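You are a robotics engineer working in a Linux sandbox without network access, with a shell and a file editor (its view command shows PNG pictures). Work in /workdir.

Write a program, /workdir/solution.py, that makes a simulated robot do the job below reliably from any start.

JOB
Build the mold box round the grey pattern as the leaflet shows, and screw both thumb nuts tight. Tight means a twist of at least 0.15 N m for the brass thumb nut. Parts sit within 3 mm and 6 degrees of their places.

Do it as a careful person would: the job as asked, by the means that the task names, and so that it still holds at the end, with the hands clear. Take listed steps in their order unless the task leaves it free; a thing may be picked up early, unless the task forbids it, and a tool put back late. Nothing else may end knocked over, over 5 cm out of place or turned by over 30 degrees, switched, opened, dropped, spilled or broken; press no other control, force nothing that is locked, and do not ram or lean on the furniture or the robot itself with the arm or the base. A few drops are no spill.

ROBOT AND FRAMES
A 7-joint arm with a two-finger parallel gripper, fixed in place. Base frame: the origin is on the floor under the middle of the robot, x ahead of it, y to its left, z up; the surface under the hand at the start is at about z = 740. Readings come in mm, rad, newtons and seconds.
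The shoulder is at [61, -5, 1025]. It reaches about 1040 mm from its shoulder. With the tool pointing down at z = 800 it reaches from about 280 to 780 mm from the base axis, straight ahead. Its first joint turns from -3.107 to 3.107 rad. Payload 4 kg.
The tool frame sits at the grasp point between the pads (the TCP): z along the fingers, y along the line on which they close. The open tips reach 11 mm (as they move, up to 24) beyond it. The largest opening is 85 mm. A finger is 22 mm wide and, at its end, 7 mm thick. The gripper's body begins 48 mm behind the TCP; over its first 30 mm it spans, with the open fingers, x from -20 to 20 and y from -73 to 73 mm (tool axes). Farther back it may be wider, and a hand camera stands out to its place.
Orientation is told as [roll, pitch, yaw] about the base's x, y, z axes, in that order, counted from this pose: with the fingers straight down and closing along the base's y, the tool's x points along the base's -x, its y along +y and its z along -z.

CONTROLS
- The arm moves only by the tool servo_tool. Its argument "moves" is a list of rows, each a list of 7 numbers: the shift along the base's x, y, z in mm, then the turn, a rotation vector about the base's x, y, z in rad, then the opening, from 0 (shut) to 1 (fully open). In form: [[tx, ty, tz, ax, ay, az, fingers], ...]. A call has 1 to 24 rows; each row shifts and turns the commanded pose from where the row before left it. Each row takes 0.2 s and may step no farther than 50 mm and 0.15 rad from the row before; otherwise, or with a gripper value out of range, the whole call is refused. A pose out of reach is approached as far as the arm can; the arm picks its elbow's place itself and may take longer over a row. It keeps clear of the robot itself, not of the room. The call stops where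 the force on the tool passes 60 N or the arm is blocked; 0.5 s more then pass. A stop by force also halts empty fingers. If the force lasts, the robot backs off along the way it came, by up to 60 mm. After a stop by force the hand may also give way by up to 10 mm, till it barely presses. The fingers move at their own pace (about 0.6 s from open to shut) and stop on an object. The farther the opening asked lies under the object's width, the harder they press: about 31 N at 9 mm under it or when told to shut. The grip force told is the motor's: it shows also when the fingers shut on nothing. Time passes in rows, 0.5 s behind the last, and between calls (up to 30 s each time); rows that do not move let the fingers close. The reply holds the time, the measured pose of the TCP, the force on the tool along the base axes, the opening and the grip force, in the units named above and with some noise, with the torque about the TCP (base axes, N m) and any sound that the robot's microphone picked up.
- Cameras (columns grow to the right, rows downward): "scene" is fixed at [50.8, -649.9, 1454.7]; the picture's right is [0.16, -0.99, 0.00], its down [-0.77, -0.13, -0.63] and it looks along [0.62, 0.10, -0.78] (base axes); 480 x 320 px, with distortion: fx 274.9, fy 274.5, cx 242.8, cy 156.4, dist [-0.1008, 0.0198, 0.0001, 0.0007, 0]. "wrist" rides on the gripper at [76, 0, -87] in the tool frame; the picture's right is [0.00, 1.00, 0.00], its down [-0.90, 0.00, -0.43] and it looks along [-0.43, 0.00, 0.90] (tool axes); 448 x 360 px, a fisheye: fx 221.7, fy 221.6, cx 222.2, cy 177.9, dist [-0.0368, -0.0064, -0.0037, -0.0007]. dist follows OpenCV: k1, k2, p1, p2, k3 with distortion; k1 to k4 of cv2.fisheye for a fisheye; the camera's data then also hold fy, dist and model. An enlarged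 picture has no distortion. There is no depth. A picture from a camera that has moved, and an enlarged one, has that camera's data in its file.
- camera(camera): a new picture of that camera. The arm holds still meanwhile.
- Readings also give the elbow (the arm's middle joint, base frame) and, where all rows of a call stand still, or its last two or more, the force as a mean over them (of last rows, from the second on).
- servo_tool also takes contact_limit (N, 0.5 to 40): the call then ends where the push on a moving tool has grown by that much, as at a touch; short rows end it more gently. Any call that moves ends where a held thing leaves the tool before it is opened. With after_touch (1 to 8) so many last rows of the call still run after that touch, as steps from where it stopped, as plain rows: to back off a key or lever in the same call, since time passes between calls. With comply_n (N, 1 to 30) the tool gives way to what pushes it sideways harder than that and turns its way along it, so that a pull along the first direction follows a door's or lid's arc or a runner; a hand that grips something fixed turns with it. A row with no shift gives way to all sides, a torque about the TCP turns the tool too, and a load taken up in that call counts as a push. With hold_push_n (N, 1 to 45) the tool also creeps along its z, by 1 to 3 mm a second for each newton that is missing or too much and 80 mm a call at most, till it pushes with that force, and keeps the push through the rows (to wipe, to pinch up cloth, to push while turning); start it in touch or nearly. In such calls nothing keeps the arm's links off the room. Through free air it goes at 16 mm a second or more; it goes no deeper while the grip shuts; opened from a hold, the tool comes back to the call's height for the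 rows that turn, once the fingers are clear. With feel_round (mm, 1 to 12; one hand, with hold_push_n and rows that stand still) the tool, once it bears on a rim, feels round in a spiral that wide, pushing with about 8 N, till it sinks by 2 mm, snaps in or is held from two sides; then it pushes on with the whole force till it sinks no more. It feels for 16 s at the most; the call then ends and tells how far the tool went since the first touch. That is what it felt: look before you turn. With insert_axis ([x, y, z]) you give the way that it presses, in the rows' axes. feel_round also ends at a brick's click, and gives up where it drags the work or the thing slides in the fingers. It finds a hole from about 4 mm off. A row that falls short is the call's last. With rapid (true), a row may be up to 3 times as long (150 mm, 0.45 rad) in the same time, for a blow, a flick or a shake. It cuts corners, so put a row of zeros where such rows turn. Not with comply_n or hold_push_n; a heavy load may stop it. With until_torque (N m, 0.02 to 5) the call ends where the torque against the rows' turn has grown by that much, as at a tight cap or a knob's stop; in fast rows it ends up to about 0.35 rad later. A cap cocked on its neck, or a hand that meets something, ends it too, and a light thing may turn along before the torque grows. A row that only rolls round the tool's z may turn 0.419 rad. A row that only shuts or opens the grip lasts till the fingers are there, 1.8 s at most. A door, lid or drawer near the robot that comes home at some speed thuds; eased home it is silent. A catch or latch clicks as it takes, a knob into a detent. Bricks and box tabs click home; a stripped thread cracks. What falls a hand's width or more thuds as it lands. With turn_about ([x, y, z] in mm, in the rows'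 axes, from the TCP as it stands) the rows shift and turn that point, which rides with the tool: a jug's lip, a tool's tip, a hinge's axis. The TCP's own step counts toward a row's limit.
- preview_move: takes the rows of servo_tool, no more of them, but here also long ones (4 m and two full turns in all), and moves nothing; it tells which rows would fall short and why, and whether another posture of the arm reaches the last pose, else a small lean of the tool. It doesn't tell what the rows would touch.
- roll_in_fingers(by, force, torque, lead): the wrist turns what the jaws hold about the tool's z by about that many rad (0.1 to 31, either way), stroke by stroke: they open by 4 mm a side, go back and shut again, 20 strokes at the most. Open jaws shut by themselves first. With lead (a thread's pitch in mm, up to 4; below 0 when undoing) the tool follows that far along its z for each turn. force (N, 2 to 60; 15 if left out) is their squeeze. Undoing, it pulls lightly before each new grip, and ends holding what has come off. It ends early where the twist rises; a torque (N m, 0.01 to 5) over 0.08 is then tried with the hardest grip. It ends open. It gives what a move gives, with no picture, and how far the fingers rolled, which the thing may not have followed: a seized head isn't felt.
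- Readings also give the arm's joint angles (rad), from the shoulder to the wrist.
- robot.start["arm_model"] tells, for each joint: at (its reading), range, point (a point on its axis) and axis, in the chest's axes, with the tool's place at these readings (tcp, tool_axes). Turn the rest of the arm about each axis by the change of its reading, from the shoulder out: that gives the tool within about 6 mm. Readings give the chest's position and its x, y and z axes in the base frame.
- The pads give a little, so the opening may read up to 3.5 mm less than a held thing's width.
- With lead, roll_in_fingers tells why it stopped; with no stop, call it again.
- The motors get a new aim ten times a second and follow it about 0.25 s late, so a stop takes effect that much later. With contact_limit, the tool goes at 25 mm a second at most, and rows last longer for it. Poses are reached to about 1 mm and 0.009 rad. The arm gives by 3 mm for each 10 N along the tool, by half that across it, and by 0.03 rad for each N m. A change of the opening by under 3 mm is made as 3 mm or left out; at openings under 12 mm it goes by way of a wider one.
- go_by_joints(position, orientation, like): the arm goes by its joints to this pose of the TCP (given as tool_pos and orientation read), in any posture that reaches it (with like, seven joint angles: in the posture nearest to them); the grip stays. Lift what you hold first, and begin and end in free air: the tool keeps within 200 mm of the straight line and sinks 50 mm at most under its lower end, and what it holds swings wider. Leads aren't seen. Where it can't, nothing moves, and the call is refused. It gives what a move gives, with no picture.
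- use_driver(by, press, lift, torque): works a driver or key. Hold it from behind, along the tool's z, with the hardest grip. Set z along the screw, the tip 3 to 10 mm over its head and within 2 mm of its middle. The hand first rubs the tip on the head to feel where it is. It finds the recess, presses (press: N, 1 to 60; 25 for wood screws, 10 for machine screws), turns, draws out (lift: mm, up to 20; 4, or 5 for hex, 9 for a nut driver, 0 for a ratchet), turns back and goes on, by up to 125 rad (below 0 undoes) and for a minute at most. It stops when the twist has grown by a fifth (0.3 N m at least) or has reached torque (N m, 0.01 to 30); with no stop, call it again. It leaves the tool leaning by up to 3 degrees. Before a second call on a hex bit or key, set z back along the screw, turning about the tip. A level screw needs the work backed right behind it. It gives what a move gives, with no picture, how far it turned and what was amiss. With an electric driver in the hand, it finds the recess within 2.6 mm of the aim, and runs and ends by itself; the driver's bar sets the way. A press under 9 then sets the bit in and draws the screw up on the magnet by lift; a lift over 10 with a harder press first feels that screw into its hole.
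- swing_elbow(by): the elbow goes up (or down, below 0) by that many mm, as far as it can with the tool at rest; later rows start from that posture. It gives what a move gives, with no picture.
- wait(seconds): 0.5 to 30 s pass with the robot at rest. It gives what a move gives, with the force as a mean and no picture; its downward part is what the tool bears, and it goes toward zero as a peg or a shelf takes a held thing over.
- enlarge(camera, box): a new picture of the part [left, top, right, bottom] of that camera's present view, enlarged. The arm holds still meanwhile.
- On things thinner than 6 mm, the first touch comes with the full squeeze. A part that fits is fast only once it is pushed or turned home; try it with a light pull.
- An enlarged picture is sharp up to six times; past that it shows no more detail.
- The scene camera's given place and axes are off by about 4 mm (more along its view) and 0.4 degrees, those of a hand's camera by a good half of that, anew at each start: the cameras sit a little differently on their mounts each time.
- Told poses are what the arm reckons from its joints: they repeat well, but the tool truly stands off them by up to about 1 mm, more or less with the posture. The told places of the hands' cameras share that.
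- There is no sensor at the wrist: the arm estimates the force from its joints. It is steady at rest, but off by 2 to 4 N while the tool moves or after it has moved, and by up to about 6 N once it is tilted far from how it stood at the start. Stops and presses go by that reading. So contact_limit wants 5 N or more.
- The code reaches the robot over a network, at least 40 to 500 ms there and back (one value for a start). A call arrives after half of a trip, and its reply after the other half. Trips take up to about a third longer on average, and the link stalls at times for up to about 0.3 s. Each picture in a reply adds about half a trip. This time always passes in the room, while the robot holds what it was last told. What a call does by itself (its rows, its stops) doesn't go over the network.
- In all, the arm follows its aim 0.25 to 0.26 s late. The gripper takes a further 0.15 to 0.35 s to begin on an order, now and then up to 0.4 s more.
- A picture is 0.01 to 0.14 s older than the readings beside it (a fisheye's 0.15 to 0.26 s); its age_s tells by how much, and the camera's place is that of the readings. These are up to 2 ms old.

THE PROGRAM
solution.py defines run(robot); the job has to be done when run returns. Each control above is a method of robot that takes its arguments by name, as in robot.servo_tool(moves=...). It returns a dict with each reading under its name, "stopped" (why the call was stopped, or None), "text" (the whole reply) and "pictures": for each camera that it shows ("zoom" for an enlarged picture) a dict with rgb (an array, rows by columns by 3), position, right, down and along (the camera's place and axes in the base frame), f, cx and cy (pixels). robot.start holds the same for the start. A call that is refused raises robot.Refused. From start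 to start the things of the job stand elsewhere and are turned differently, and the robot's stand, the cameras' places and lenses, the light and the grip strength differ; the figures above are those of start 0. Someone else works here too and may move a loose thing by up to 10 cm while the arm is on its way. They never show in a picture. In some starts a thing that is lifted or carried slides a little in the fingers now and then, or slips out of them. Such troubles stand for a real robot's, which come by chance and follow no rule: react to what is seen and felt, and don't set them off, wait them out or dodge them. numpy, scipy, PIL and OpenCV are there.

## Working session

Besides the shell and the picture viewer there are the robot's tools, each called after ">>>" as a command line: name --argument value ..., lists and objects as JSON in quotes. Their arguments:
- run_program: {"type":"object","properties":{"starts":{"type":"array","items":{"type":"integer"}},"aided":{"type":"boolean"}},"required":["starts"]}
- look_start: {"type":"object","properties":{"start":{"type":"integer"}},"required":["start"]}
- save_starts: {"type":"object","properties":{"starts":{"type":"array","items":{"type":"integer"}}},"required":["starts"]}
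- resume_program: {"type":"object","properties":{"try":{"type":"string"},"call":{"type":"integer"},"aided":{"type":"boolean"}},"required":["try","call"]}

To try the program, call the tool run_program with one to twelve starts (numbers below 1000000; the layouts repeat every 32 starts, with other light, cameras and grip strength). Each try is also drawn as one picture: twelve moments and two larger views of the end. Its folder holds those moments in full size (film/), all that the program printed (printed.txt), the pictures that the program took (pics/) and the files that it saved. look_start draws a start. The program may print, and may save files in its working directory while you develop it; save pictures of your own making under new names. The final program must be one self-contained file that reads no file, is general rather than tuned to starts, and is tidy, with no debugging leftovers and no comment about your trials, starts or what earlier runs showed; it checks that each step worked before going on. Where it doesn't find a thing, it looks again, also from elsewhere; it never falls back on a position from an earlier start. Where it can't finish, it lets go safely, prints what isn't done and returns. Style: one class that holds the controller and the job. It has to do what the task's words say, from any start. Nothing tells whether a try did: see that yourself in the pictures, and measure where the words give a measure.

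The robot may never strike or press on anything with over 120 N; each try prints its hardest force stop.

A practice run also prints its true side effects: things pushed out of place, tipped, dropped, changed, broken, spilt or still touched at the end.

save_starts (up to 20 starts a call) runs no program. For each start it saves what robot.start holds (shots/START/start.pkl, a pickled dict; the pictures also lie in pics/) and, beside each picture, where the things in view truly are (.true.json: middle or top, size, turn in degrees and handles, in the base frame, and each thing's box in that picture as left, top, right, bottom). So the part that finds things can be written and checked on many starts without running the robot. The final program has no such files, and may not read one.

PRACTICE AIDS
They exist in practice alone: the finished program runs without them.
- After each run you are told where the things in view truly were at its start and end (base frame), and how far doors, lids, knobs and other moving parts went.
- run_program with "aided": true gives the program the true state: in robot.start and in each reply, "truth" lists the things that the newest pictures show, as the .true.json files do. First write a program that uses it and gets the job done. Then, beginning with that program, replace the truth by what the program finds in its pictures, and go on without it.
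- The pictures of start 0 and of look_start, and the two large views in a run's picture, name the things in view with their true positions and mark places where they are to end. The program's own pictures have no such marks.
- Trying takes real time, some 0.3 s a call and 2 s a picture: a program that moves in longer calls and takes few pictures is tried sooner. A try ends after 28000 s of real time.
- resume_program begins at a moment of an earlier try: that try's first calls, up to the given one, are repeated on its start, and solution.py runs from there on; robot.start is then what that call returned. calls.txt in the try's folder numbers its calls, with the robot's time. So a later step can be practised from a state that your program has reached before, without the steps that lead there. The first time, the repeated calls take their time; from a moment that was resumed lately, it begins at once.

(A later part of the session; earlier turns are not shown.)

```bash
cd /workdir; cat parts/30_find.py
```

```text
    # ------------------------------------------------------------------ what stands where

    def fixed_things(self):
        """Name and pose of the base, what is built on it, and the racks."""
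        if self.base is None:
            return []
        return [("base", self.base)] + [(name, self.base @ seat) for (name, _), seat in self.built.items()] + self.fixtures

    def rack_under(self, name, pose):
        """The rack in which a wall at this pose stands, as a list of one or none."""
        racked = "wall" in name and pose[2, 2] > 0.9 and abs(pose[2, 3] - self.table - BOARD - 22) < 4
        return [("rack", self.shifted(pose, -UP * 19))] * bool(racked)

    def missing(self, name):
        """The numbers of the seats that still wait for such a part."""
        return [k for k in range(len(PARTS[name]["seats"])) if (name, k) not in self.built]

    def obstacles(self, but=None):
        """Name and pose of all that stands on the table, except the loose part at a pose."""
        things = self.fixed_things()
        for name, poses in self.loose.items():
            count = len(self.missing(name)) - bool(self.held and self.held[0] == name)
            for pose in poses[:count]:
                if but is None or np.linalg.norm((pose - but)[:2, 3]) > 18:
                    things += [(name, pose)] + self.rack_under(name, pose)
        return things + [("leaflet", self.leaflet())]

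    def gap(self, shape, pose, things, least=15.0):
        """About how far a shape stands clear of things, if that is less than a given distance."""
        for name, place in things:
            for a, at_a, b, at_b in ((shape, pose, self.shapes[name], place), (self.shapes[name], place, shape, pose)):
                local = self.carried(np.linalg.inv(at_b) @ at_a, a["edges"][:, 0])
                local = local[((local > b["corners"].min(0) - least) & (local < b["corners"].max(0) + least)).all(1)]
                for planes in b["hulls"] if len(local) else ():
                    least = min(least, (local @ planes[:, :3].T + planes[:, 3]).max(1).min())
        return least

    def vacant(self, name, pose):
        """Whether a loose thing can be at this pose: not inside the base or its built-in like, or behind the board."""
        if name not in PARTS or self.board is None:
            return True
        if (pose - self.leaflet())[:3, 3] @ self.leaflet()[:3, 1] > -15:
            return False
        return not self.over_base(pose[:3, 3]) or pose[2, 3] > self.base[2, 3] + 1 and all(
            np.linalg.norm((pose - place)[:3, 3]) > 10 for other, place in self.fixed_things() if other == name)

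    def near_roll(self, rolls):
        """Of these places of the last joint, the one that is soonest reached."""
        return min(rolls, key=lambda roll: abs(roll - np.pi - self.reply["joint angles"][6]))

    def vivid_spot(self):
        """The place near the hand round which the first pictures show the most small blue and orange things."""
        grid = np.c_[(np.indices((240, 240)).T.reshape(-1, 2) - 120) * 7.0 + self.shoulder[:2],
                     np.full(240 * 240, self.table + 25)]
        reachable = (abs(np.linalg.norm((grid - self.shoulder)[:, :2], axis=1) - 590) < 150) & (
            np.linalg.norm((grid - self.at[:3, 3])[:, :2], axis=1) < 700)
        votes = 0
        for picture in self.robot.start["pictures"].values():
            view = dict(picture, eye=self.told(picture))
            light, ratios = self.chroma(view)
            ratios = ratios.astype(np.float32)
            odd = (ratios - cv2.GaussianBlur(ratios, (0, 0), 14)) * (light > 4.2)[..., None]
            vivid = np.dstack([odd.sum(2) < -0.45, odd.min(2) > 0.15]).astype(np.float32)
            ahead = self.unit(grid - view["eye"][:3, 3]) @ view["eye"][:3, 2] > 0.4
            pixels = np.where((ahead & reachable)[:, None], self.project(view, grid), -9).astype(np.float32)
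            votes = votes + cv2.remap(vivid, pixels.reshape(240, 240, 2), None, cv2.INTER_LINEAR)
        votes = (cv2.GaussianBlur(votes, (0, 0), 26) + 1e-4).prod(2).ravel()
        return grid[(votes * reachable).argmax()]

    def place_base(self, pose):
        """Notes that the base stands on the board, about at this pose."""
        heading = np.arctan2(pose[1, 0], pose[0, 0])
        self.base = self.pose([*pose[:2, 3], self.table + BOARD + 16], self.turn(UP * heading))

    def find_base(self, around):
        """Looks for the base from high up: round a place, and then to either side of it."""
        out = self.unit((around - self.shoulder) * [1, 1, 0])
        for swing in (0, 0, 0.4, -0.4, 0.8, -0.8, 1.2, -1.2):
            point = np.r_[(self.shoulder + self.turn(UP * swing) @ out * 600)[:2], self.table + 25]
            roll = self.near_roll([TURN / 4, TURN * 3 / 4])
            view = self.look_at(point if around is None else around, 300, 420, roll, 0.14)
            found = self.spot(view, "base", point if around is None else around, 270)
            if found and found[0][1] > 0.5:
                pose = found[0][0]
                if self.base is not None and pose[:3, 0] @ self.base[:3, 0] < 0:
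                    pose = pose @ self.nudge([0, 0, 0, 0, 0, np.pi])
                self.place_base(pose)
                return
            around = None
        raise RuntimeError("the base is nowhere to be seen")

    def calibrate(self):
        """Finds the base, how the camera sits on the hand, its colour cast and, by a touch, the table's height."""
        self.find_base(self.vivid_spot() if self.base is None else self.base[:3, 3])
        rolls = np.array([1, 2, 3]) * TURN / 4
        rolls = rolls if self.near_roll(rolls[::2]) < np.pi else rolls[::-1]
        views = [self.look_at(self.base[:3, 3], 115, 250, roll) for roll in rolls]
        singles = [self.fit([view], "base", self.base, [8, 8, 4, 0.01, 0.01, 0.05], 8)[0] for view in views]
        rough = self.pose(np.mean(singles, 0)[:3, 3], self.base[:3, :3])
        screens = [self.screens(view, "base", rough) for view in views]

        def solve(pose, height_slack):
            def scenes(x):
                return [(dict(view, eye=self.eye(view["tool"], x[6:])), self.shapes["base"], pose @ self.nudge(x[:6]), hide)
                        for view, hide in zip(views, screens)]

            x, scores = self.adjust(scenes, [5, 5, height_slack, 0.002, 0.002, 0.05, 3, 3, 4, 0.005, 0.005, 0.005],
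                                    (12, 8, 5, 3, 2, 2))
            if scores.min() < 0.6:
                raise RuntimeError("the pictures of the base do not agree")
            self.base, self.mount = pose @ self.nudge(x[:6]), x[6:]

        solve(rough, 5)
        heading = np.arctan2(self.base[1, 0], self.base[0, 0])
        tools = [self.pose(self.base[:3, 3] + UP * (self.tip(0) + 8), self.turn(UP * (heading + k * np.pi)) @ DOWN)
                 for k in range(2)]
        self.opening = 0.0
        self.travel(self.within_reach(min(tools, key=lambda tool: abs(self.roll(tool) - np.pi))))
        if not self.feel(-UP * 24, step=1.5):
            raise RuntimeError("the base was not felt")
        height = self.at[2, 3] - self.tip(0) + 4.25
        self.move(self.within_reach(self.shifted(self.aim, UP * 80)), 40, 0)
        self.opening = 1.0
        solve(self.shifted(self.base, UP * (height - self.base[2, 3])), 0.05)
        self.table = height - 16 - BOARD
        beside = self.carried(self.base, np.concatenate([self.ring(90) * [120, 95, 0] * k for k in (1, 1.1)]) - UP * 16)
        self.cast = self.cast + np.median(np.concatenate([
            self.sampled(view, self.chroma(view)[1], beside) for view in views]), 0) - COLOURS["brown"]
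        self.calibrated = True

    def sampled(self, view, values, points):
        """A picture's values at those of the points that it shows."""
        pixels = self.project(view, points)
        u, v = pixels[((pixels > 0) & (pixels < np.array(values.shape[1::-1]) - 1)).all(1)].round().astype(int).T
        return values[v, u]

    def find_board(self, views):
        """Fits the board's rectangle to the brown in the views, and then to its edges."""
        cells = (np.indices((260, 260)).T.reshape(-1, 2) - 130) * 5.0
        grid = np.c_[cells + self.base[:2, 3], np.full(len(cells), self.table + BOARD)]
        brown = 0
        for view in views:
            like = self.likeness(view, "brown") - self.likeness(view, "grey")
            pixels = self.project(view, grid).astype(np.float32).reshape(260, 260, 2)
            brown = brown + cv2.remap(like.astype(np.float32), pixels, None, cv2.INTER_LINEAR)
        ways = []
        for degrees in range(180):
            turned = cv2.warpAffine(np.clip(brown, -0.3, 0.3), cv2.getRotationMatrix2D((130, 130), degrees, 1), (260, 260))
            sums = cv2.blur(turned, (153, 67), borderType=cv2.BORDER_CONSTANT)
            ways.append((sums.max(), degrees, sums.argmax()))
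        _, degrees, cell = max(ways)
        axes = self.turn(UP * np.radians(degrees))
        rough = self.pose(np.r_[self.base[:2, 3], self.table + BOARD] + axes[:, :2] @ cells[cell], axes)
        x, _ = self.adjust(lambda x: [(view, self.shapes["board"], rough @ self.nudge([*x[:2], 0, 0, 0, x[2]]), ())
                                      for view in views], [10, 10, 0.03], (16, 12, 8, 4, 2))
        self.board = rough @ self.nudge([*x[:2], 0, 0, 0, x[2]])

    def survey(self, names, shift=0.0):
        """Looks over the whole working area and lists where these parts seem to lie."""
        middle = self.base[:3, 3] if self.board is None else self.board[:3, 3]
        out = self.unit((middle - self.shoulder) * [1, 1, 0])
        roll = self.near_roll([TURN / 4, TURN * 3 / 4]) + shift
        points = [np.r_[middle[:2], self.table + 12] + out * (x - 30 * (self.board is not None)) + np.cross(UP, out) * y
                  for x, y in ((-170, -240), (-170, 0), (-170, 240), (70, 240), (70, 0), (70, -240))]
        views = [self.look_at(point, 180, 370, roll, 0.14) for point in points]
        first = self.board is None
        if first:
            self.find_board(views)
        for name in names:
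            found = [item for view, point in zip(views, points) for item in self.spot(view, name, point, 200)]
            self.loose[name] = self.distinct(name, [(pose, merit) for pose, merit in found
                                                    if name in self.astray or not self.over_base(pose[:3, 3])])
        if first:
            holders = [item for view, point in zip(views, points) for item in self.spot(view, "holder", point, 200)]
            self.fixtures += [("holder", pose) for pose in self.distinct("holder", holders)[:1]]

    def distinct(self, name, found):
        """The likely ones of the fitted poses, the best first, each thing only once."""
        kept = []
        for pose, merit in sorted(found, key=lambda item: -item[1]):
            if merit > 0.35 and len(kept) < 5 and self.gap(self.shapes[name], pose, [(name, other) for other in kept]) > (
                    14 if "wall" in name else -2) and all(np.linalg.norm((pose - other)[:2, 3]) > 20 for other in kept):
                kept.append(pose)
        return kept

    def close_look(self, name, pose, other_than=None):
        """A picture of a part from nearby and from the side."""
        rolls = np.arange(0.8, TURN - 0.7, 0.2)
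        sideways = [self.upright(pose[:3, 3], roll)[:3, 0] for roll in rolls]
        good = [roll for roll, side in zip(rolls, sideways) if ("wall" not in name or abs(side @ pose[:3, 0]) < 0.5)
                and (other_than is None or side @ other_than["tool"][:3, 0] < 0.2)]
        return self.look_at(pose[:3, 3], self.shapes[name]["radius"] + 42, 215, self.near_roll(good or rolls), 0.42)

    def refit_base(self):
        """Corrects the base's pose from a new picture. Tells whether it was about where it was thought to be."""
        view = self.picture(self.carried(self.base, self.shapes["base"]["corners"][4:8]), 12)
        pose, merit = max((self.fit([view], "base", self.base, [reach, reach, 0.15, 0.001, 0.001, 0.01 * reach], reach)
                           for reach in (1.5, 5, 10)), key=lambda item: item[1])
        if merit > 0.5:
            self.place_base(pose)
        return merit > 0.5

    def examine(self, name, guess):
        """The pose of the part that lies about at the guess, from two close pictures, and those; or None."""
        views, found = [], []
        while len(views) < 2:
            views.append(self.close_look(name, guess, *views))
            on_base = self.over_base(guess[:3, 3])
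            if on_base and len(views) == 1:
                place = np.linalg.inv(self.base) @ guess
                if not self.refit_base():
                    self.find_base(self.base[:3, 3])
                    return self.examine(name, self.base @ place) if self.refit_base() else None
                guess = self.base @ place
            foot = self.pose(UP * self.shapes[name]["corners"][:, 2].min())
            seeds = [guess @ foot @ self.nudge([0, 0, z, roll, pitch, 0]) @ np.linalg.inv(foot) for z, roll, pitch in (
                (0, 0, 0), (4, 0, 0), (-4, 0, 0), (2, 0, 0.04), (2, 0, -0.04),
                (0, 0.1, 0), (0, -0.1, 0), (0, 0.28, 0), (0, -0.28, 0))]
            slack = [2, 2, 2, 0.06, 0.06, 0.03] if on_base else self.slack(name)
            seats = [self.seated_like(name, number, guess) for number in self.missing(name) if on_base]
            seeds += [seat for seat in seats if self.apart(seat, guess)[0] < 15] + [pose for pose, _ in found[:4]]
            found = [self.fit(views, name, seed, slack) for seed in seeds]
            if not on_base or max(merit for _, merit in found) < 0.5:
                found += [self.fit(views, name, seed, self.slack(name), 3)
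                          for seed, _ in self.spot(views[-1], name, guess[:3, 3], 27, True)[:4]]
            found = sorted((item for item in found if self.vacant(name, item[0])), key=lambda item: -item[1])
            if not found or found[0][1] < (0.3, 0.43)[len(views) - 1]:
                return None
            guess = found[0][0]
        if on_base:
            base, merit = self.fit(views, "base", self.base, [2, 2, 2, 0.001, 0.001, 0.02])
            if merit > 0.5:
                self.place_base(base)
                guess = self.shifted(guess, UP * (self.base - base)[2, 3])
            return guess, views
        resting, merit = self.fit(views, name, self.settled(name, guess), [2, 2, 2, 0.002, 0.002, 0.05], axes=np.eye(3))
        flat = self.settled(name, resting)
        return flat if merit > found[0][1] - 0.05 and abs((flat - resting)[2, 3]) < 2.5 else guess, views

    def seated_like(self, name, number, pose):
        """Of the poses that a part can have in a seat, the nearest to this one."""
        seat = self.base @ self.seat(name, number)
        return min((seat @ self.pose(0, axes) for axes in self.symmetries(name)), key=lambda way: self.apart(way, pose)[1])

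    def settled(self, name, pose):
        """The pose that a part takes when it sinks flat on the ground."""
        planes = ConvexHull(self.shapes[name]["corners"]).equations
        *normal, offset = planes[np.argmin(planes[:, :3] @ pose[2, :3])]
        return self.pose([*pose[:2, 3], self.ground(pose[:3, 3]) - offset],
                         self.between(pose[:3, :3] @ normal, -UP) @ pose[:3, :3])

    def find(self, name):
        """The pose of a loose part of this kind, and the pictures that show it."""
        for shift in (None, 0.0, 0.7, -0.7):
            if shift is not None:
                self.astray.add(name)
                self.survey([other for other in PARTS if self.missing(other)], shift)
            for looks in range(5):
                if not self.loose[name]:
                    break
                guess = self.loose[name].pop(0)
                seen = self.examine(name, guess)
                if seen:
                    self.note(name, seen[0])
                    return seen
                if looks == 0:
                    middle = np.r_[guess[:2, 3], self.table + 12]
                    view = self.look_at(middle, 150 + self.shapes[name]["radius"], 340, self.near_roll([2, 4.3]), 0.14)
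                    self.loose[name][:0] = self.distinct(name, self.spot(view, name, middle, 140))[:2]
        raise RuntimeError(f"the {name} is nowhere to be seen")

    def note(self, name, pose):
        """Notes that a part lies at a pose, and so nothing else does."""
        for other, poses in self.loose.items():
            poses[:] = [place for place in poses if np.linalg.norm((place - pose)[:2, 3]) > 22]
        self.loose[name].insert(0, pose)

    def along_its_number(self, pose, views):
        """The pattern's pose, turned by sixths so that its x runs along the number on it."""
        cells = (np.indices((100, 100)).T.reshape(-1, 2) - 49.5) * 0.42
        spread = 0
        for view in views:
            pixels = self.project(view, self.carried(pose, np.c_[cells, np.full(len(cells), 8.5)]))
            face = cv2.remap(self.tones(view)[..., 0], pixels.astype(np.float32).reshape(100, 100, 2), None, cv2.INTER_LINEAR)
            relief = abs(face - cv2.GaussianBlur(face, (0, 0), 2)).ravel() * (np.hypot(*cells.T) < 20)
            spread = spread + (relief > np.percentile(relief, 94)) @ (cells @ self.ring(6)[:3, :2].T) ** 2
        return pose @ self.nudge([0, 0, 0, 0, 0, spread.argmax() * TURN / 6])
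```

```bash
cd /workdir; cat parts/40_grip.py
```

```text
    # ------------------------------------------------------------------ planning grips

    def seat(self, name, number):
        """A part's place in the base's frame."""
        *point, heading = PARTS[name]["seats"][number]
        return self.pose(point, self.turn(UP * heading))

    def posture_cost(self, tool):
        """How awkward a tool pose is for the arm; infinite where it cannot be had."""
        lean = np.arccos(np.clip(-tool[2, 2], -1, 1))
        off = abs(self.roll(tool) - np.pi)
        wrist = np.linalg.norm((tool[:3, 3] - self.hand_length * tool[:3, 2] - self.shoulder)[:2])
        if lean > 1.0 or self.stretch(tool) > -4.5 or off > (2.7 if lean < 0.3 else 1.9) or wrist < 230:
            return np.inf
        return 0.5 * lean + 0.02 * off ** 2 + 0.01 * max(0, self.stretch(tool) + 30) * min(lean, 0.3) + 0.003 * max(0, 330 - wrist)

    def crowding(self, tool, width, things, floor, rises=(0,)):
        """What it costs to have the hand this near to things; infinite where it would touch one or the floor."""
        hand = self.hand(width)
        if self.carried(tool, hand["corners"])[:, 2].min() < floor + 0.5:
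            return np.inf
        gap = min(self.gap(hand, self.shifted(tool, UP * rise), things) for rise in rises)
        return np.inf if gap < 1.0 else 0.06 * max(0, 5 - gap)

    def placing(self, name, grip):
        """The cost, number and pose on the base of the best free seat for a part that is held like this."""
        folds = self.shapes[name]["folds"] or 24
        ways = []
        for number, k in product(self.missing(name), range(folds)):
            seat = self.seat(name, number) @ self.nudge([0, 0, 0, 0, 0, k * TURN / folds])
            tool = self.base @ seat @ np.linalg.inv(grip)
            cost = max(self.posture_cost(tool), self.posture_cost(self.shifted(tool, UP * (PARTS[name]["entry"] + 4))))
            ways.append((cost + 0.5 * (name == "pattern" and k % 3 > 0), number, seat, tool))
        best = (np.inf, None, None)
        for cost, number, seat, tool in sorted(ways, key=lambda way: way[0]):
            if cost >= best[0]:
                break
            cost += self.crowding(tool, PARTS[name]["width"] + 8, self.fixed_things(), self.table + BOARD, (0, 20))
            best = min(best, (cost, number, seat), key=lambda way: way[0])
        return best

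    def symmetries(self, name):
        folds = self.shapes[name]["folds"] or 24
        return [self.turn(UP * k * TURN / folds) for k in range(folds)]

    def lies(self, name, grip, width):
        """The ways to set down a part held like this, the best first: cost, its upward direction and its height."""
        if name not in self.ups:
            self.ups[name] = np.unique([[0, 0, 0, 1]] + [
                [turns, *(axes @ self.unit(np.array(up, float))).round(6) + 0.0]
                for up, turns in PARTS[name]["lies"].items() for axes in self.symmetries(name)], axis=0)
        turns, ups = self.ups[name][:, 0], self.ups[name][:, 1:]
        rises = ups @ grip[:3, :3].T
        hand = (self.hand(width + 9)["corners"] + [0, 0, self.tip(width) - self.tip(width + 9)] - grip[:3, 3]) @ rises.T
        heights = -(self.shapes[name]["corners"] @ ups.T).min(0)
        drops = np.maximum(0.4 - hand.min(0) - heights, 0)
        costs = 3 * turns + np.arccos(np.clip(-rises[:, 2], -1, 1)) + abs(rises[:, 1]) + 1.5 * drops
        return [(costs[k], ups[k], heights[k] + drops[k]) for k in np.argsort(costs) if drops[k] < 8 and rises[k, 2] < -0.5]

    def pinches(self, name, pose):
        """The tool's axes, in a part's own frame, with which it may be gripped; its width; the slant, or None across."""
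        part, folds = PARTS[name], self.shapes[name]["folds"]
        plain = pose[2, 2] > 0.995 and (folds or self.stretch(self.upright(pose[:3, 3] + UP * 25, np.pi)) < -20)
        lines = [((0, 0, 0), part["width"])] + ([part["across"]] if "across" in part and not plain else [])
        for (line, width), axes, slant, flip in product(lines, self.symmetries(name)[:(folds or 24) // 2],
                                                        np.arange(-19, 21) * TURN / 40, (0, np.pi)):
            own = axes @ self.turn(line) @ self.turn([0, slant, 0]) @ DOWN @ self.turn(UP * flip)
            if (slant == 0 or not plain) and pose[2, :3] @ own[:, 2] < -0.54:
                yield own, width, (abs(slant) if width == part["width"] else None)

    def grips(self, name, pose, floor):
        """Ways to take a part as it lies: cost, tool pose, width, and whether it can be put in from that grip."""
        part, folds = PARTS[name], self.shapes[name]["folds"]
        for own, width, slant in self.pinches(name, pose):
            waist = self.carried(pose, np.array(part["waist"]) * (np.clip(-3 * own[:, 2], -1, 1) if folds else 1))
            square, back = pose[:3, :3] @ own, UP * self.tip(width)
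            for aside in part["asides"] if slant == 0 else (0, 4, -4, 7, -7, 9.7, -9.7):
                point = waist + square[:, 0] * aside
                for angle in np.arange(0, 0.36 if folds and slant == 0 else 0.001, 0.005):
                    axes = self.turn(self.unit(np.cross(point - self.shoulder, UP)) * angle) @ square
                    if self.stretch(self.pose(point - axes @ back, axes)) < (-14 if angle < 0.03 else -8):
                        break
                direct = (slant is not None and slant <= (0 if folds else 0.72)
                          and abs(square[:, 1] @ axes[:, 2]) < (0.13 if "wall" in name else 0.06))
                tool = self.pose(point - axes @ back, axes)
                cost = (self.posture_cost(tool) + 2 * angle + abs(aside) * (0.01 if slant == 0 else 0.03)
                        + 0.01 * abs(self.roll(tool) - np.pi - self.reply["joint angles"][6]))
                low = self.carried(tool, self.hand(width)["corners"])[:, 2].min()
                for rank, depth in enumerate(part["depths"] if slant == 0 else (7, 5, 3, 1.3)):
                    if cost < np.inf and low + axes[2, 2] * depth > floor + 0.5:
                        deep = self.shifted(tool, axes[:, 2] * depth)
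                        lies = [(0.8 * slant - 3,)] if direct else self.lies(name, np.linalg.inv(deep) @ pose, width)
                        if lies:
                            yield cost + 0.08 * rank + 3 + lies[0][0], deep, width, direct

    def plan_grip(self, name, pose):
        """The best way to take a part: cost, tool pose, width, opening, and whether it can be put in from that grip."""
        things = self.obstacles(pose) + self.rack_under(name, pose)
        lowest = self.carried(pose, self.shapes[name]["corners"])[:, 2].min()
        floor = self.table + BOARD
        if lowest < floor - 3:
            floor, things = self.table, things + [("board", self.board)]
        floor = np.clip(lowest, floor - 0.7, floor + 0.7)
        best, previews = (np.inf,), {}
        for cost, tool, width, direct in sorted(self.grips(name, pose, floor), key=lambda way: way[0]):
            if cost >= best[0]:
                break
            attitude = tool[:3, :3].round(3).tobytes()
            if not previews.get(attitude, True):
                continue
            crowd, opening = min((self.crowding(tool, width + room, things, floor) + extra, width + room)
                                 for room, extra in ((13, 0), (7, 0.1)))
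            if cost + crowd >= best[0] or self.gap(self.hand(opening), tool, [(name, pose)]) < 0.5:
                continue
            if attitude not in previews:
                previews[attitude] = self.within_the_arms_means(tool)
            if previews[attitude]:
                later = self.placing(name, np.linalg.inv(tool) @ pose)[0] if direct else 0
                way = (cost + crowd + min(0.5 * later, 4), tool, width, opening, direct and later < np.inf)
                best = min(best, way, key=lambda way: way[0])
        return best

    def within_the_arms_means(self, tool):
        """Whether the robot itself holds that it can get to a pose that leans."""
        if tool[2, 2] < -0.94:
            return True
        path = self.route(self.aim, tool, self.headroom())
        path = [self.aim] + path[::-(len(path) // 22 + 1)][::-1]
        return "every row is in reach" in self.robot.preview_move(moves=self.rows(path))["text"]

    # ------------------------------------------------------------------ picking up and setting down

    def check_held(self):
        """Raises if the part is no longer between the fingers."""
        if self.held and ("left the tool" in (self.reply["stopped"] or "") or self.width < 0.9 * self.gripped - 1.5):
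            name, grip = self.held
            self.held = None
            place = self.at @ grip
            self.astray.add(name)
            self.loose[name].insert(0, self.shifted(place, UP * min(0, self.ground(place[:3, 3]) + 20 - place[2, 3])))
            raise RuntimeError(f"the {name} slipped out of the fingers")

    def backed(self, tool, distance):
        """A tool pose drawn back along its fingers."""
        return self.within_reach(self.shifted(tool, -tool[:3, 2] * distance), 4)

    def draw_out(self, name, pose):
        """Draws a part that cannot be gripped as it lies into the open, with the fingertips on its top."""
        shape, things = self.shapes[name], self.obstacles(pose)
        heights = self.carried(pose, shape["corners"])[:, 2]
        edge = [("board", self.board)] * bool(heights.min() < self.table + BOARD - 3)
        ways = []
        for way in self.ring(16) * 40:
            gaps = [self.gap(shape, self.shifted(pose, way * share), things + edge, 50) for share in (0, 0.1, 0.3, 0.6, 1)]
            for roll in np.arange(1.4, 5, 0.4):
                tools = [self.within_reach(self.upright(np.r_[pose[:2, 3], pose[2, 3] + self.tip(0) + 2] + way * share, roll))
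                         for share in (0, 0.5, 1)]
                cost = max(self.crowding(tool, 0, things, self.table) + self.posture_cost(tool) for tool in tools)
                ways.append((10 * cost + 10 * (gaps[0] - min(gaps)) - gaps[-1] + 0.3 * abs(way @ pose[:3, 0]), tools[0], way))
        cost, tool, way = min(ways, key=lambda item: item[0])
        if cost == np.inf:
            self.loose[name].append(self.loose[name].pop(0))
            raise RuntimeError(f"there is no room to grip the {name}")
        self.opening = 0.0
        self.astray.add(name)
        self.travel(self.within_reach(self.shifted(tool, UP * (heights.max() - pose[2, 3] + 8)), 5))
        if self.feel(UP * (tool[2, 3] - 6 - self.aim[2, 3]), step=1.5):
            self.follow(self.line(self.shifted(self.aim, way), 3), hold_push_n=6)
            self.aim = self.at
            self.loose[name][0] = self.shifted(pose, way)
        self.move(self.within_reach(self.shifted(self.aim, UP * 25), 5), 8, 0)

    def pick(self, name, pose, views, tool, width, opening):
        """Takes a part and lifts it a little."""
        self.opening = opening / 85
        above = self.backed(tool, 42)
        self.travel(self.backed(tool, 42 if tool[2, 2] < -0.9 else 75))
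        view = self.picture(self.carried(pose, self.shapes[name]["corners"]), 22)
        if self.fit([view], name, pose, [1, 1, 0.7, 0.02, 0.02, 0.02])[1] < 0.35:
            raise RuntimeError(f"the {name} is no longer where it was")
        shift = (self.fit(views + [view], name, pose, self.slack(name))[0] - pose)[:3, 3] * [1, 1, 0]
        pose, tool = self.shifted(pose, shift), self.shifted(tool, shift)
        self.move(self.shifted(above, shift), rest=0)
        near = self.backed(tool, 8)
        if not self.follow(self.line(near, 5) + self.line(tool, 2, start=near), contact_limit=8):
            if np.linalg.norm((self.at - tool)[:3, 3]) > 2.5:
                raise RuntimeError(f"the fingers met something on their way to the {name}")
            self.move(self.shifted(self.aim, UP * 1.2))
        self.fingers(0)
        if abs(self.width - width) > 1.5 + 0.07 * width:
            raise RuntimeError(f"the fingers did not close on the {name}")
        grip = np.linalg.inv(self.at) @ pose
        grip[1, 3] = (np.linalg.inv(tool) @ pose)[1, 3]
        if width == WALL["width"]:
            grip[:3, :3] = self.between(grip[:3, 1] * np.sign(grip[1, 1]), [0, 1, 0]) @ grip[:3, :3]
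            grip[1, 3] = 0
        self.held, self.gripped = (name, grip), self.width
        self.loose[name].pop(0)
        self.fixtures += self.rack_under(name, pose)
        self.move(self.within_reach(self.shifted(self.aim, UP * 3), 3), 3, 0)

    def let_go(self):
        """Opens the fingers a little and draws them back; the part is noted where it is left."""
        name, grip = self.held
        self.held = None
        self.note(name, self.at @ grip)
        self.fingers(self.gripped + 9.5)
        self.move(self.backed(self.aim, 22), 8, 0)

    def resting_places(self, name, grip):
        """Poses on the table or board at which a held part may be set down, the best first."""
        now = self.at @ grip
        spots = now[:3, 3] + np.c_[np.indices((31, 31)).T.reshape(-1, 2) - 15, np.zeros(961)] * 20
        x, y, _ = abs((spots - self.board[:3, 3]) @ self.board[:3, :3]).T
        radius = np.linalg.norm((spots - self.shoulder)[:, :2], axis=1)
        spots = spots[(x < 330) & (y < 290) & (radius > 430) & (radius < 725)]
        places = []
        for cost, up, height in self.lies(name, grip, self.gripped)[:2]:
            level = self.between(now[:3, :3] @ up, UP) @ now[:3, :3]
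            for spot, swing in product(spots, np.arange(-7, 9) * TURN / 16):
                place = self.pose([*spot[:2], self.ground(spot) + height], self.turn(UP * swing) @ level)
                places.append((cost + np.linalg.norm((spot - now[:3, 3])[:2]) / 300 + 0.05 * abs(swing)
                               + self.posture_cost(place @ np.linalg.inv(grip)), place))
        return [place for cost, place in sorted(places, key=lambda item: item[0]) if cost < np.inf]

    def choose_rest(self, name, grip):
        """A free place for the held part from which it can be taken well, or None."""
        shape, things, tried = self.shapes[name], self.obstacles() + [("board", self.board)], []
        for place in self.resting_places(name, grip):
            tool, floor = place @ np.linalg.inv(grip), self.ground(place[:3, 3])
            around = self.carried(place, shape["corners"][::3])[:, None] * [1, 1, 0] + self.ring(4) * 12
            if (any(max(np.array(self.apart(place, other)) / (70, 0.6)) < 1 for _, other in tried)
                    or any(self.ground(point) != floor for point in around.reshape(-1, 3))
                    or self.gap(shape, place, things[:-1]) < 14
                    or self.crowding(self.shifted(tool, UP * 2), self.gripped + 13, things[:-1], floor) > 0
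                    or self.gap(self.hand(self.gripped + 13), tool, things[-1:]) < 0.3):
                continue
            turns = self.ups[name][np.argmax(self.ups[name][:, 1:] @ place[2, :3]), 0]
            later = min(self.plan_grip(name, self.settled(name, place))[0], 50)
            tried.append((later if self.within_the_arms_means(tool) else np.inf, place))
            if tried[-1][0] < 1.5 + 3.5 * turns or len(tried) == 16:
                break
        cost, place = min(tried, key=lambda item: item[0], default=(np.inf, None))
        return place if cost < np.inf else None

    def set_down(self):
        """Sets the held part down, as nearly upright as its grip allows."""
        name, grip = self.held
        place = self.choose_rest(name, grip)
        if place is None:
            raise RuntimeError(f"there is no room to set the {name} down")
        shape, things, tool = self.shapes[name], self.obstacles(), place @ np.linalg.inv(grip)
        low = self.line(self.shifted(tool, UP * 3), 6, 0.04)
        if all(self.carried(step @ grip, shape["corners"])[:, 2].min() > self.table + BOARD + 1.5 and min(
                self.gap(shape, step @ grip, things), self.gap(self.hand(self.width), step, things)) > 4 for step in low):
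            self.move(low[-1], 6, 0)
        else:
            self.travel(self.within_reach(self.shifted(tool, UP * 25), 3),
                        self.table + 105 + np.linalg.norm(grip[:3, 3]) + shape["radius"])
            self.refit_grip()
            tool = place @ np.linalg.inv(self.held[1])
            self.move(self.within_reach(self.shifted(tool, UP * 15), 3), 5)
        self.feel(UP * (tool[2, 3] - 4 - self.aim[2, 3]), 5.5, 1.5)
        self.check_held()
        self.let_go()
```

```bash
cd /workdir; cat parts/45_insert.py parts/50_job.py; cat tracer.py; cat lg.sh; cat rv.py; cat ed.py; ls; ls runs
```

```text
    # ------------------------------------------------------------------ putting a part in

    def refit_grip(self):
        """Measures how the part sits in the fingers, in which it may have slid down or, less likely, aside or round."""
        name, grip = self.held
        view = self.picture(self.carried(self.at @ grip, self.shapes[name]["corners"]), 25)
        tool, pivot = view["tool"], self.pose([0, 0, self.tip(self.width) - 6])
        down = self.unit(-tool[2, :3] * [1, 0, 1])
        edgewise = self.gripped < 10
        fits = []
        for drop, x, pitch in product((0, 2.5, 5, 7.5, -4), (0, 3, -3, 7, -7), (0, 0.07, -0.07, 0.17, -0.17)):
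            seed = tool @ pivot @ self.nudge([*(down * drop + [x, 0, 0]), 0, pitch, 0]) @ np.linalg.inv(pivot) @ grip
            plain = x == pitch == 0 and drop >= 0
            slack = [1.5, 0.5, 1.5, 0.015, 0.015, 0.01]
            if plain and edgewise:
                slack = [0.4, 0.3, 1.0 if drop else 0.15, 0.005, 0.005, 0.005]
            pose, merit = self.fit([view], name, seed, slack, 1.5, tool[:3, :3])
            gap, angle = self.apart(pose, tool @ grip)
            fits.append((merit - 0.004 * gap - 0.3 * angle - (not plain) * (0.12 if edgewise else 0.03), pose))
        merit, pose = max(fits, key=lambda item: item[0])
        if merit < 0.3:
            raise RuntimeError(f"the {name} is not seen to sit in the fingers as it should")
        self.held = (name, np.linalg.inv(tool) @ pose)

    def over(self, seat, rise=0.0):
        """The tool's pose at which the held part stands that far over a seat."""
        return self.shifted(self.base @ seat @ np.linalg.inv(self.held[1]), UP * rise)

    def height_over(self, seat):
        return (self.at - self.over(seat))[2, 3]

    def lower(self, seat):
        """Lowers the held part by feel, feeling round where it stands on a rim. Tells whether it may be let go."""
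        name = self.held[0]
        for attempt in range(3):
            if attempt:
                self.take(self.robot.servo_tool(moves=self.rows([self.aim] * 3), hold_push_n=10, feel_round=3,
                                                insert_axis=[0, 0, -1]))
                self.aim = self.at
                self.check_held()
                if "wall" in name and self.height_over(seat) < PARTS[name]["free"] and self.refit_base():
                    self.move(self.over(seat, self.height_over(seat) + 1.2), 2)
            self.feel(-UP * max(self.height_over(seat) + 6, 3), 8)
            self.check_held()
            enough = 1.5 if name in self.balky and not attempt else PARTS[name]["free"]
            if self.height_over(seat) > enough:
                self.refit_grip()
            if self.height_over(seat) < enough:
                return True
        return False

    def doubt(self, name):
        """Has the built-in parts of a kind looked at again."""
        for key in [key for key in self.built if key[0] == name]:
            self.loose[name].insert(0, self.base @ self.built.pop(key))

    def insert(self):
        """Carries the held part to the base, puts it into a free seat and lets go."""
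        name = self.held[0]
        entry = PARTS[name]["entry"]
        self.move(self.within_reach(self.shifted(self.aim, UP * 9), 3), 3, 0)
        for _ in range(3):
            cost, _, seat = self.placing(name, self.held[1])
            if cost == np.inf:
                raise RuntimeError(f"the {name} cannot be put in as it is held")
            self.travel(self.within_reach(self.over(seat, max(self.headroom() - self.over(seat)[2, 3], entry + 18)), 5))
            self.refit_grip()
            if not self.refit_base():
                self.find_base(self.base[:3, 3])
                continue
            self.move(self.within_reach(self.over(seat, self.height_over(seat)), 5), rest=0)
            if not self.follow(self.line(self.over(seat, entry + 8), 5), 2, contact_limit=12):
                self.check_held()
                self.loose[name].insert(0, self.base @ seat)
                break
            self.refit_grip()
            if not self.refit_base():
                continue
            self.align(self.over(seat, entry + 4.5))
            if self.lower(seat):
                self.doubt(name)
                self.let_go()
                return
            self.move(self.shifted(self.at, UP * (entry + 10 - self.height_over(seat))), 4, 0)
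        kinds = list(PARTS)
        if name != kinds[0] and len(self.missing(name)) == len(PARTS[name]["seats"]):
            self.doubt(kinds[kinds.index(name) - 1])
        raise RuntimeError(f"the {name} does not go in")

    # ------------------------------------------------------------------ the job

    def seated(self, name, number, pose):
        """Whether a part at this pose sits properly in a seat."""
        off = np.linalg.inv(self.base @ self.seat(name, number)) @ pose
        rises = (self.carried(off, self.shapes[name]["corners"]) - self.shapes[name]["corners"])[:, 2]
        folds = self.shapes[name]["folds"]
        twist = abs(np.sin(folds / 2 * np.arctan2(off[1, 0], off[0, 0])) * 2 / max(folds, 1))
        return (np.linalg.norm(off[:2, 3]) < 2.2 and rises.max() < 2.4 and rises.min() > -3 - THREAD * (name == "nut")
                and off[2, 2] > np.cos(0.08) and twist < 0.08)

    def build_in(self, name):
        """Takes one part of a kind a step on: turns it upright, puts it in, or sees that it sits."""
        pose, views = self.find(name)
        for number in self.missing(name):
            if self.seated(name, number, pose):
                self.built[name, number] = np.linalg.inv(self.base) @ self.loose[name].pop(0)
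                return
        if self.over_base(pose[:3, 3]):
            self.balky.add(name)
        if name == "pattern":
            pose = self.along_its_number(pose, views)
        cost, *way = self.plan_grip(name, pose)
        if cost == np.inf:
            self.draw_out(name, pose)
            return
        self.pick(name, pose, views, *way[:3])
        if way[3]:
            self.insert()
        else:
            self.set_down()

    def tighten(self, number):
        """Screws a nut that sits on its stud down on the bar, till the twist has twice in a row been felt."""
        seat = self.seat("nut", number)
        lowest = seat[2, 3] - THREAD - 3.5 + self.tip(28)

        def goal(rise=0.0):
            height = max(self.built["nut", number][2, 3] - 4 + self.tip(28), lowest) + rise
            return self.upright(self.carried(self.base, np.r_[seat[:2, 3], height]), 4.45)

        self.opening = 38 / 85
        self.travel(goal(30))
        if not self.refit_base():
            self.find_base(self.base[:3, 3])
            raise RuntimeError("the base is no longer where it was")
        self.align(goal(18))
        if self.feel(-UP * 18, 8):
            raise RuntimeError("the fingers met something on their way to the nut")
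        twists = 0
        for spell in range(8):
            sunk = self.base[2, 3] + lowest - self.at[2, 3]
            if sunk > 1:
                self.move(self.shifted(self.aim, UP * sunk))
            self.take(self.robot.roll_in_fingers(by=31, force=15, torque=TWIST if spell < 5 else 0.2, lead=1))
            self.aim, self.opening = self.at, self.width / 85
            twists = twists + 1 if "rose to the torque" in self.reply["text"] else 0
            if twists == 2:
                break
        self.move(self.backed(self.aim, 25), 8, 0)
        self.built.pop(("nut", number))
        seen = self.examine("nut", self.base @ self.shifted(seat, -UP * THREAD))
        if not seen or not self.seated("nut", number, seen[0]):
            self.loose["nut"].insert(0, self.base @ seat)
            raise RuntimeError("the nut is not on its stud")
        self.built["nut", number] = np.linalg.inv(self.base) @ seen[0]
        if twists < 2 or self.built["nut", number][2, 3] > seat[2, 3] - THREAD + 2.5:
            raise RuntimeError("the nut is not yet tight on the bar")
        self.tight.add(number)

    def undone(self):
        """What is left to do, in the leaflet's order: a description and a step toward it."""
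        steps = [("find the base", self.calibrate)] * (not self.calibrated)
        steps += [("find the parts", lambda: self.survey(PARTS))] * (self.board is None)
        for name in PARTS:
            steps += [(f"put in {name} {k + 1}", partial(self.build_in, name)) for k in self.missing(name)]
            if name == "nut":
                steps += [(f"tighten nut {k + 1}", partial(self.tighten, k)) for k in range(2) if k not in self.tight]
        return steps

    def recover(self):
        """Frees the hand after something went wrong: what it holds is set down."""
        self.aim = self.at
        self.check_held()
        if self.held:
            self.set_down()
        else:
            self.fingers(max(self.width + 9, 20))
            self.follow(self.line(self.backed(self.aim, 30), 10))

    def withdraw(self):
        """Takes the hand up and away from the work; what it still holds is first lowered till it rests."""
        self.aim = self.at
        if self.held:
            self.feel(UP * (self.table - self.at[2, 3]), step=4)
            self.fingers(self.width + 12)
            self.held = None
        self.follow(self.line(self.backed(self.aim, 30), 10))
        self.follow(self.line(self.within_reach(self.shifted(self.aim, UP * 100))), 1)

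    def run(self):
        """Works through the job; a step that goes wrong is begun again from a new look."""
        tries, troubled = Counter(), False
        while self.undone() and tries[self.undone()[0][0]] < TRIES:
            what, step = self.undone()[0]
            tries[what] += 1
            try:
                if troubled:
                    self.recover()
                troubled = False
                step()
            except (RuntimeError, self.robot.Refused) as trouble:
                print(f"While trying to {what}: {trouble}.")
                troubled = True
        self.withdraw()
        left = [what for what, _ in self.undone()]
        print("Not done: " + ", ".join(left) + "." if left else "The mold box is built and both nuts are tight.")


def run(robot):
    MoldBoxBuilder(robot).run()
"""dev only: logging subclass"""
import sys,time,pickle,copy,traceback,types; sys.path.insert(0,'/workdir')
import numpy as np, cv2
np.set_printoptions(precision=2,suppress=True,linewidth=220)
SKIP=('log','robot','shapes','hands','reply','ups','T')
def make(Base):
  class T(Base):
    def __init__(s,robot,resume=None):
        s.log=open('log.txt','w',buffering=1); s.nv=0; s.calls=0; s.T=robot.start.get('truth'); s.fits=[]
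        outer=s
        if resume: D=pickle.load(open(resume,'rb'))
        class R:
            def __getattr__(_,k):
                if k=='start' and resume: return D['start']
                f=getattr(robot,k)
                if not callable(f) or k=='Refused': return f
                def g(**kw):
                    outer.calls+=1; r=f(**kw)
                    if k=='enlarge': outer.T=r.get('truth')
                    if k=='preview_move' and 'every row is in reach' in r['text']: pass
                    elif k=='servo_tool' and r.get('stopped') and 'feel_round' not in kw:
                        outer.p('  stop',r['stopped'][8:60] if 'as was asked' not in r['stopped'] else 'touch',r.get('tool_pos'),r.get('force'))
                    elif k not in('servo_tool','enlarge') or 'feel_round' in kw or 'out of reach' in r['text']:
                        outer.p('  <%s>'%k,[l[:170] for l in r['text'].split('\n') if l and not l.startswith(('t:','force','ft_t','mean f','tool_pos','orient','joint','elbow','chest','grip_'))],r.get('tool_pos'))
                    return r
                return g
        super().__init__(R())
        pickle.dump(dict(start=s.robot.start),open('start.pkl','wb'))
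        if resume:
            s.__dict__.update(D['state']); s.take(robot.start); s.calibrated=True; s.balky=getattr(s,'balky',set()); s.nv=0; s.calls=0
    def p(s,*a): print('%4d %4.0f'%(s.calls,getattr(s,'reply',{}).get('t',0)),*a,file=s.log)
    def ps(s,P):
        if P is None: return None
        return '%s t%.1f y%.1f'%(P[:3,3].round(1),np.degrees(np.arccos(np.clip(P[2,2],-1,1))),np.degrees(np.arctan2(P[1,0],P[0,0])))
    def err(s,n,P,axes=None):
        c=[t for t in s.T or [] if all(w in t['name'] for w in n.split())]
        if not c: return ''
        t=min(c,key=lambda t:np.linalg.norm(t['centre']-P[:3,3])); e=P[:3,3]-t['centre']+[0,0,24*(n=='base')]
        f=360/(s.shapes[n]['folds'] or 1e9)
        return 'ERR %s y%.1f tilt %s'%(e if axes is None else e@axes,(np.degrees(np.arctan2(P[1,0],P[0,0]))-t['yaw']+f/2)%f-f/2,t['tilt'])
    def picture(s,*a):
        v=super().picture(*a); s.nv+=1; v['id']=s.nv
        pickle.dump(dict(view=dict(v,truth=s.T),state=s.state()),open('v%03d.pkl'%s.nv,'wb')); return v
    def state(s): return copy.deepcopy({k:getattr(s,k) for k in s.__dict__ if k not in SKIP})
    def snap(s,tag):
        pickle.dump(dict(state=s.state(),start=s.robot.start),open('state_%d_%s.pkl'%(s.calls,tag.replace(' ','_')),'wb'))
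    def find_base(s,a): super().find_base(a); s.p('find_base',a.round(),s.ps(s.base))
    def calibrate(s): super().calibrate(); s.p('calibrated',s.ps(s.base),'table %.2f'%s.table,s.mount*[1,1,1,1e3,1e3,1e3],s.cast,s.err('base',s.base))
    def survey(s,*a): super().survey(*a); s.p('survey',{k:[P[:2,3].round().astype(int).tolist() for P in v[:3]] for k,v in s.loose.items()})
    def build_in(s,n): s.snap(n); s.p('=== build',n,time.strftime('%H:%M:%S')); super().build_in(n)
    def tighten(s,n): s.snap('tighten%d'%n); s.p('=== tighten',n); super().tighten(n)
    def examine(s,n,g):
        t=time.process_time(); r=super().examine(n,g); t='%.0fs'%(time.process_time()-t)
        if not r: s.p('examine FAILED',n,s.nv,g[:3,3].round(),'%.2f'%max(s.fits[-8:]),t)
        else: s.p('examine',n,[v['id'] for v in r[1]],'onbase '+s.ps(np.linalg.inv(s.base)@r[0]) if s.over_base(r[0][:3,3]) else s.ps(r[0]),'%.2f'%s.fit(r[1],n,r[0],[.01]*3+[1e-4]*3)[1],s.err(n,r[0]),t)
        return r
    def plan_grip(s,n,P):
        t=time.process_time(); r=super().plan_grip(n,P)
        if r[0]==np.inf: s.p('plan NONE',s.ps(P)); return r
        g=np.linalg.inv(r[1])@P
        s.p('plan %.2f'%r[0],s.ps(r[1]),'roll %.2f str %.0f'%(s.roll(r[1]),s.stretch(r[1])),r[2],r[3],bool(r[4]),'grip',s.ps(g),'%.1fs'%(time.process_time()-t)); return r
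    def pick(s,*a): r=super().pick(*a); s.p('picked w',s.width,s.ps(s.held[1])); return r
    def fit(s,*a,**k): r=super().fit(*a,**k); s.fits.append(r[1]); del s.fits[:-130]; return r
    def refit_grip(s):
        try: super().refit_grip()
        finally: s.p('grip',s.nv,s.held[1][:3,3],'ax',s.held[1][:2,2].round(3)*1000,'%.2f'%max(s.fits[-125:]),s.err(s.held[0],s.at@s.held[1],s.at[:3,:3]))
    def refit_base(s): r=super().refit_base(); s.p('base',s.nv,s.base[:2,3].round(2),'%.2f'%np.degrees(np.arctan2(s.base[1,0],s.base[0,0])),'%.2f'%max(s.fits[-3:]),s.err('base',s.base,s.at[:3,:3])); return r
    def align(s,g): c=s.calls; super().align(g); s.p('align',(s.calls-c)//2,(s.at-g)[:3,3],'%.1f mrad'%(1e3*s.apart(s.at,g)[1]),'roll %.2f str %.0f'%(s.roll(g),s.stretch(g)))
    def lower(s,g): r=super().lower(g); s.p('lower',r,s.held[0],(s.at-s.over(g))[:3,3]); return r
    def choose_rest(s,*a): t=time.process_time(); r=super().choose_rest(*a); s.p('rest at',s.ps(r),'%.1fs'%(time.process_time()-t)); return r
    def draw_out(s,n,P): s.p('draw_out',n); super().draw_out(n,P); s.p('drawn to',s.ps(s.loose[n][0]))
    def recover(s): s.p('recover'); super().recover()
    def run(s):
        import mold
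        mold.print=lambda *a:(s.p('!!!',*a),print(*a))
        try: super().run()
        except Exception: s.p('CRASH',traceback.format_exc()); print('CRASH')
  return T
#!/bin/sh
# brief of logs: only the noteworthy lines
for f in "$@"; do echo "## $f"; grep -E "!!!|FAILED|CRASH|Error|rest at|draw|NONE|first touch|lower False|find_base|  stop [^t]|stop the|preview|False grip|swing" $f/log.txt | cut -c1-170; done
"""dev: restore a logged view"""
import pickle,glob,types,sys
from mold import *
from vm import sheet
from dev import draw
np.set_printoptions(precision=2,suppress=True,linewidth=200)
_c={}
def get(run,n):
    run=run if run.startswith('runs') else 'runs/'+run
    if run not in _c:
        f=(glob.glob(run+'/start.pkl') or glob.glob(run+'/state_*.pkl'))[0]
        _c[run]=MoldBoxBuilder(types.SimpleNamespace(start=pickle.load(open(f,'rb'))['start']))
    m=_c[run]; D=pickle.load(open('%s/v%03d.pkl'%(run,n),'rb')); m.__dict__.update(D['state']); return m,D['view']
def over(m,v,sc=1,extra=()):
    items=[(n,p,m.screens(v,n,p)) for n,p in m.fixed_things()+list(extra)]
    if v['held']: items.append((v['held'][0],v['tool']@v['held'][1],m.screens(v,v['held'][0],v['tool']@v['held'][1])))
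    return draw(m,v,items,sc)
def ps(P): return None if P is None else '%s t%.1f y%.1f'%(P[:3,3].round(2),np.degrees(np.arccos(np.clip(P[2,2],-1,1))),np.degrees(np.arctan2(P[1,0],P[0,0])))
if __name__=='__main__':
    run=sys.argv[1]; ims=[]; L=[]
    for a in sys.argv[4:]:
        m,v=get(run,int(a.rstrip('r'))); ims.append(v['rgb'] if a.endswith('r') else over(m,v)); L.append(a)
    sheet(ims,'/tmp/a.png',int(sys.argv[2]),float(sys.argv[3]),L)
def sub(f,*pairs):
    f='/workdir/parts/'+f if '/' not in f else f
    s=open(f).read()
    for a,b in zip(pairs[::2],pairs[1::2]):
        assert a in s,(f,a); s=s.replace(a,b)
    open(f,'w').write(s)
def cut(f,a,b,new):
    f='/workdir/parts/'+f
    s=open(f).read(); i=s.index(a); j=s.index(b,i+1) if b else len(s)
    open(f,'w').write(s[:i]+new+s[j:])
__pycache__
build.sh
cal.pkl
cal0.npy
ck.py
dev.py
dev_solution.py
ed.py
exp_hard.py
g1.py
g2.py
geo.py
lg.sh
lib.py
mold.py
mont.py
parts
parts_v1
parts_v2
pics
runs
rv.py
shots
solution.py
start0
t1.py
t10.py
t11.py
t12.py
t13.py
t14.py
t15.py
t16.py
t17.py
t18.py
t19.py
t2.py
t3.py
t4.py
t5.py
t6.py
t7.py
t8.py
t9.py
tr.py
tracer.py
vm.py
002_start0
003_start0
004_start0
005_start0
006_start0
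007_start9
008_start9
009_start9
010_start2
010_start8
011_start0
011_start1
011_start11
011_start3
011_start36
011_start37
011_start38
011_start7
012_start1
012_start4
012_start5
012_start9
013_start2
013_start4
013_start5
013_start8
013_start9
014_start0
014_start1
014_start2
014_start4
014_start8
015_start8
016_start8
017_start10
017_start11
017_start12
017_start13
017_start14
017_start3
017_start5
017_start6
017_start7
017_start9
```

```bash
cd /workdir; ./lg.sh runs/017_start3 runs/017_start5 runs/017_start7 runs/017_start9 runs/017_start10 runs/017_start12 runs/017_start13
```

```text
## runs/017_start3
   2    2 find_base [ 137. -735.  765.] [  20.3 -637.7  765. ] t0.0 y179.8
  35   93   stop in row 4: the held thing left the tool; the commande [-79.5, -418.9, 779.6] [0.5, -1.0, 1.3]
  35   95 !!! While trying to put in pattern 1: the pattern slipped out of the fingers.
  39  100 examine FAILED pattern 14 [ -79. -420.  760.] 0.23 0s
 226  421 plan 4.49 [  61.8 -790.8  779.2] t167.4 y-175.7 roll 1.65 str -10 24 37 False grip [-0.   0.  25.6] t167.4 y-179.9 0.1s
 231  433 !!! While trying to put in bar 1: the fingers did not close on the bar.
 237  442 plan 4.70 [  62.6 -800.8  779.1] t165.7 y-176.3 roll 1.63 str -9 24 37 False grip [ 0.   0.  25.6] t165.7 y-179.9 0.0s
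 243  455 !!! While trying to put in bar 1: the fingers did not close on the bar.
 249  465 plan NONE [  63.4 -818.7  754.3] t0.0 y4.0
 249  465 draw_out bar
 254  479 drawn to [  63.4 -778.7  754.3] t0.0 y4.0
 258  486 plan 4.20 [  64.5 -778.   778.5] t170.0 y178.8 roll 1.54 str -9 24 37 False grip [ 0.   0.  24.6] t170.0 y180.0 0.0s
 265  500 rest at [ 224.8 -601.4  754.3] t0.0 y-1.2 0.9s
 453 1174 !!! The mold box is built and both nuts are tight.
## runs/017_start5
   2    3 find_base [ 522. -427.  765.] [ 393.5 -506.2  765. ] t0.0 y44.9
  36   88   stop in row 9: the held thing left the tool; the commande [282.2, -490.1, 895.4] [0.2, 0.7, 0.1]
  36   91 !!! While trying to put in pattern 1: the pattern slipped out of the fingers.
 369  955   stop in row 9: the held thing left the tool; the commande [361.8, -463.6, 900.5] [0.0, 2.3, -1.7]
 369  958 !!! While trying to put in cone 1: the cone slipped out of the fingers.
 376  967 examine FAILED cone 116 [ 362. -464.  785.] 0.38 2s
 413 1025 !!! The mold box is built and both nuts are tight.
## runs/017_start7
   2    3 find_base [ 494. -462.  765.] [ 394.3 -508.2  765. ] t0.0 y44.6
 134  257   stop in row 5: the held thing left the tool; the commande [307.5, -627.2, 900.0] [-0.5, -0.8, 0.6]
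 134  259 !!! While trying to put in orange wall 1: the orange wall slipped out of the fingers.
 389 1038 !!! The mold box is built and both nuts are tight.
## runs/017_start9
   2    5 find_base [ 613. -364.  765.] [ 462.4 -434.5  765. ] t0.0 y44.8
 380 1020 !!! The mold box is built and both nuts are tight.
## runs/017_start10
   2    4 find_base [697. 154. 765.] [637.1 118.  765. ] t0.0 y89.9
 382 1041 !!! The mold box is built and both nuts are tight.
## runs/017_start12
   2    3 find_base [718. 238. 765.] [638.2 122.5 765. ] t0.0 y90.0
 208  419 !!! While trying to put in bar 1: the bar is no longer where it was.
 212  425 examine FAILED bar 70 [792. 148. 754.] 0.03 0s
 267  526   <servo_tool> ['the tool went since the first touch: [-3.5, -0.5, -0.2]', 'stopped in row 2: it sank and bears again, or is held from two sides; the commanded 
 390 1109 !!! The mold box is built and both nuts are tight.
## runs/017_start13
   2    3 find_base [ 459. -476.  765.] [ 428.7 -474.3  765. ] t0.0 y45.0
 379  951 !!! The mold box is built and both nuts are tight.
```

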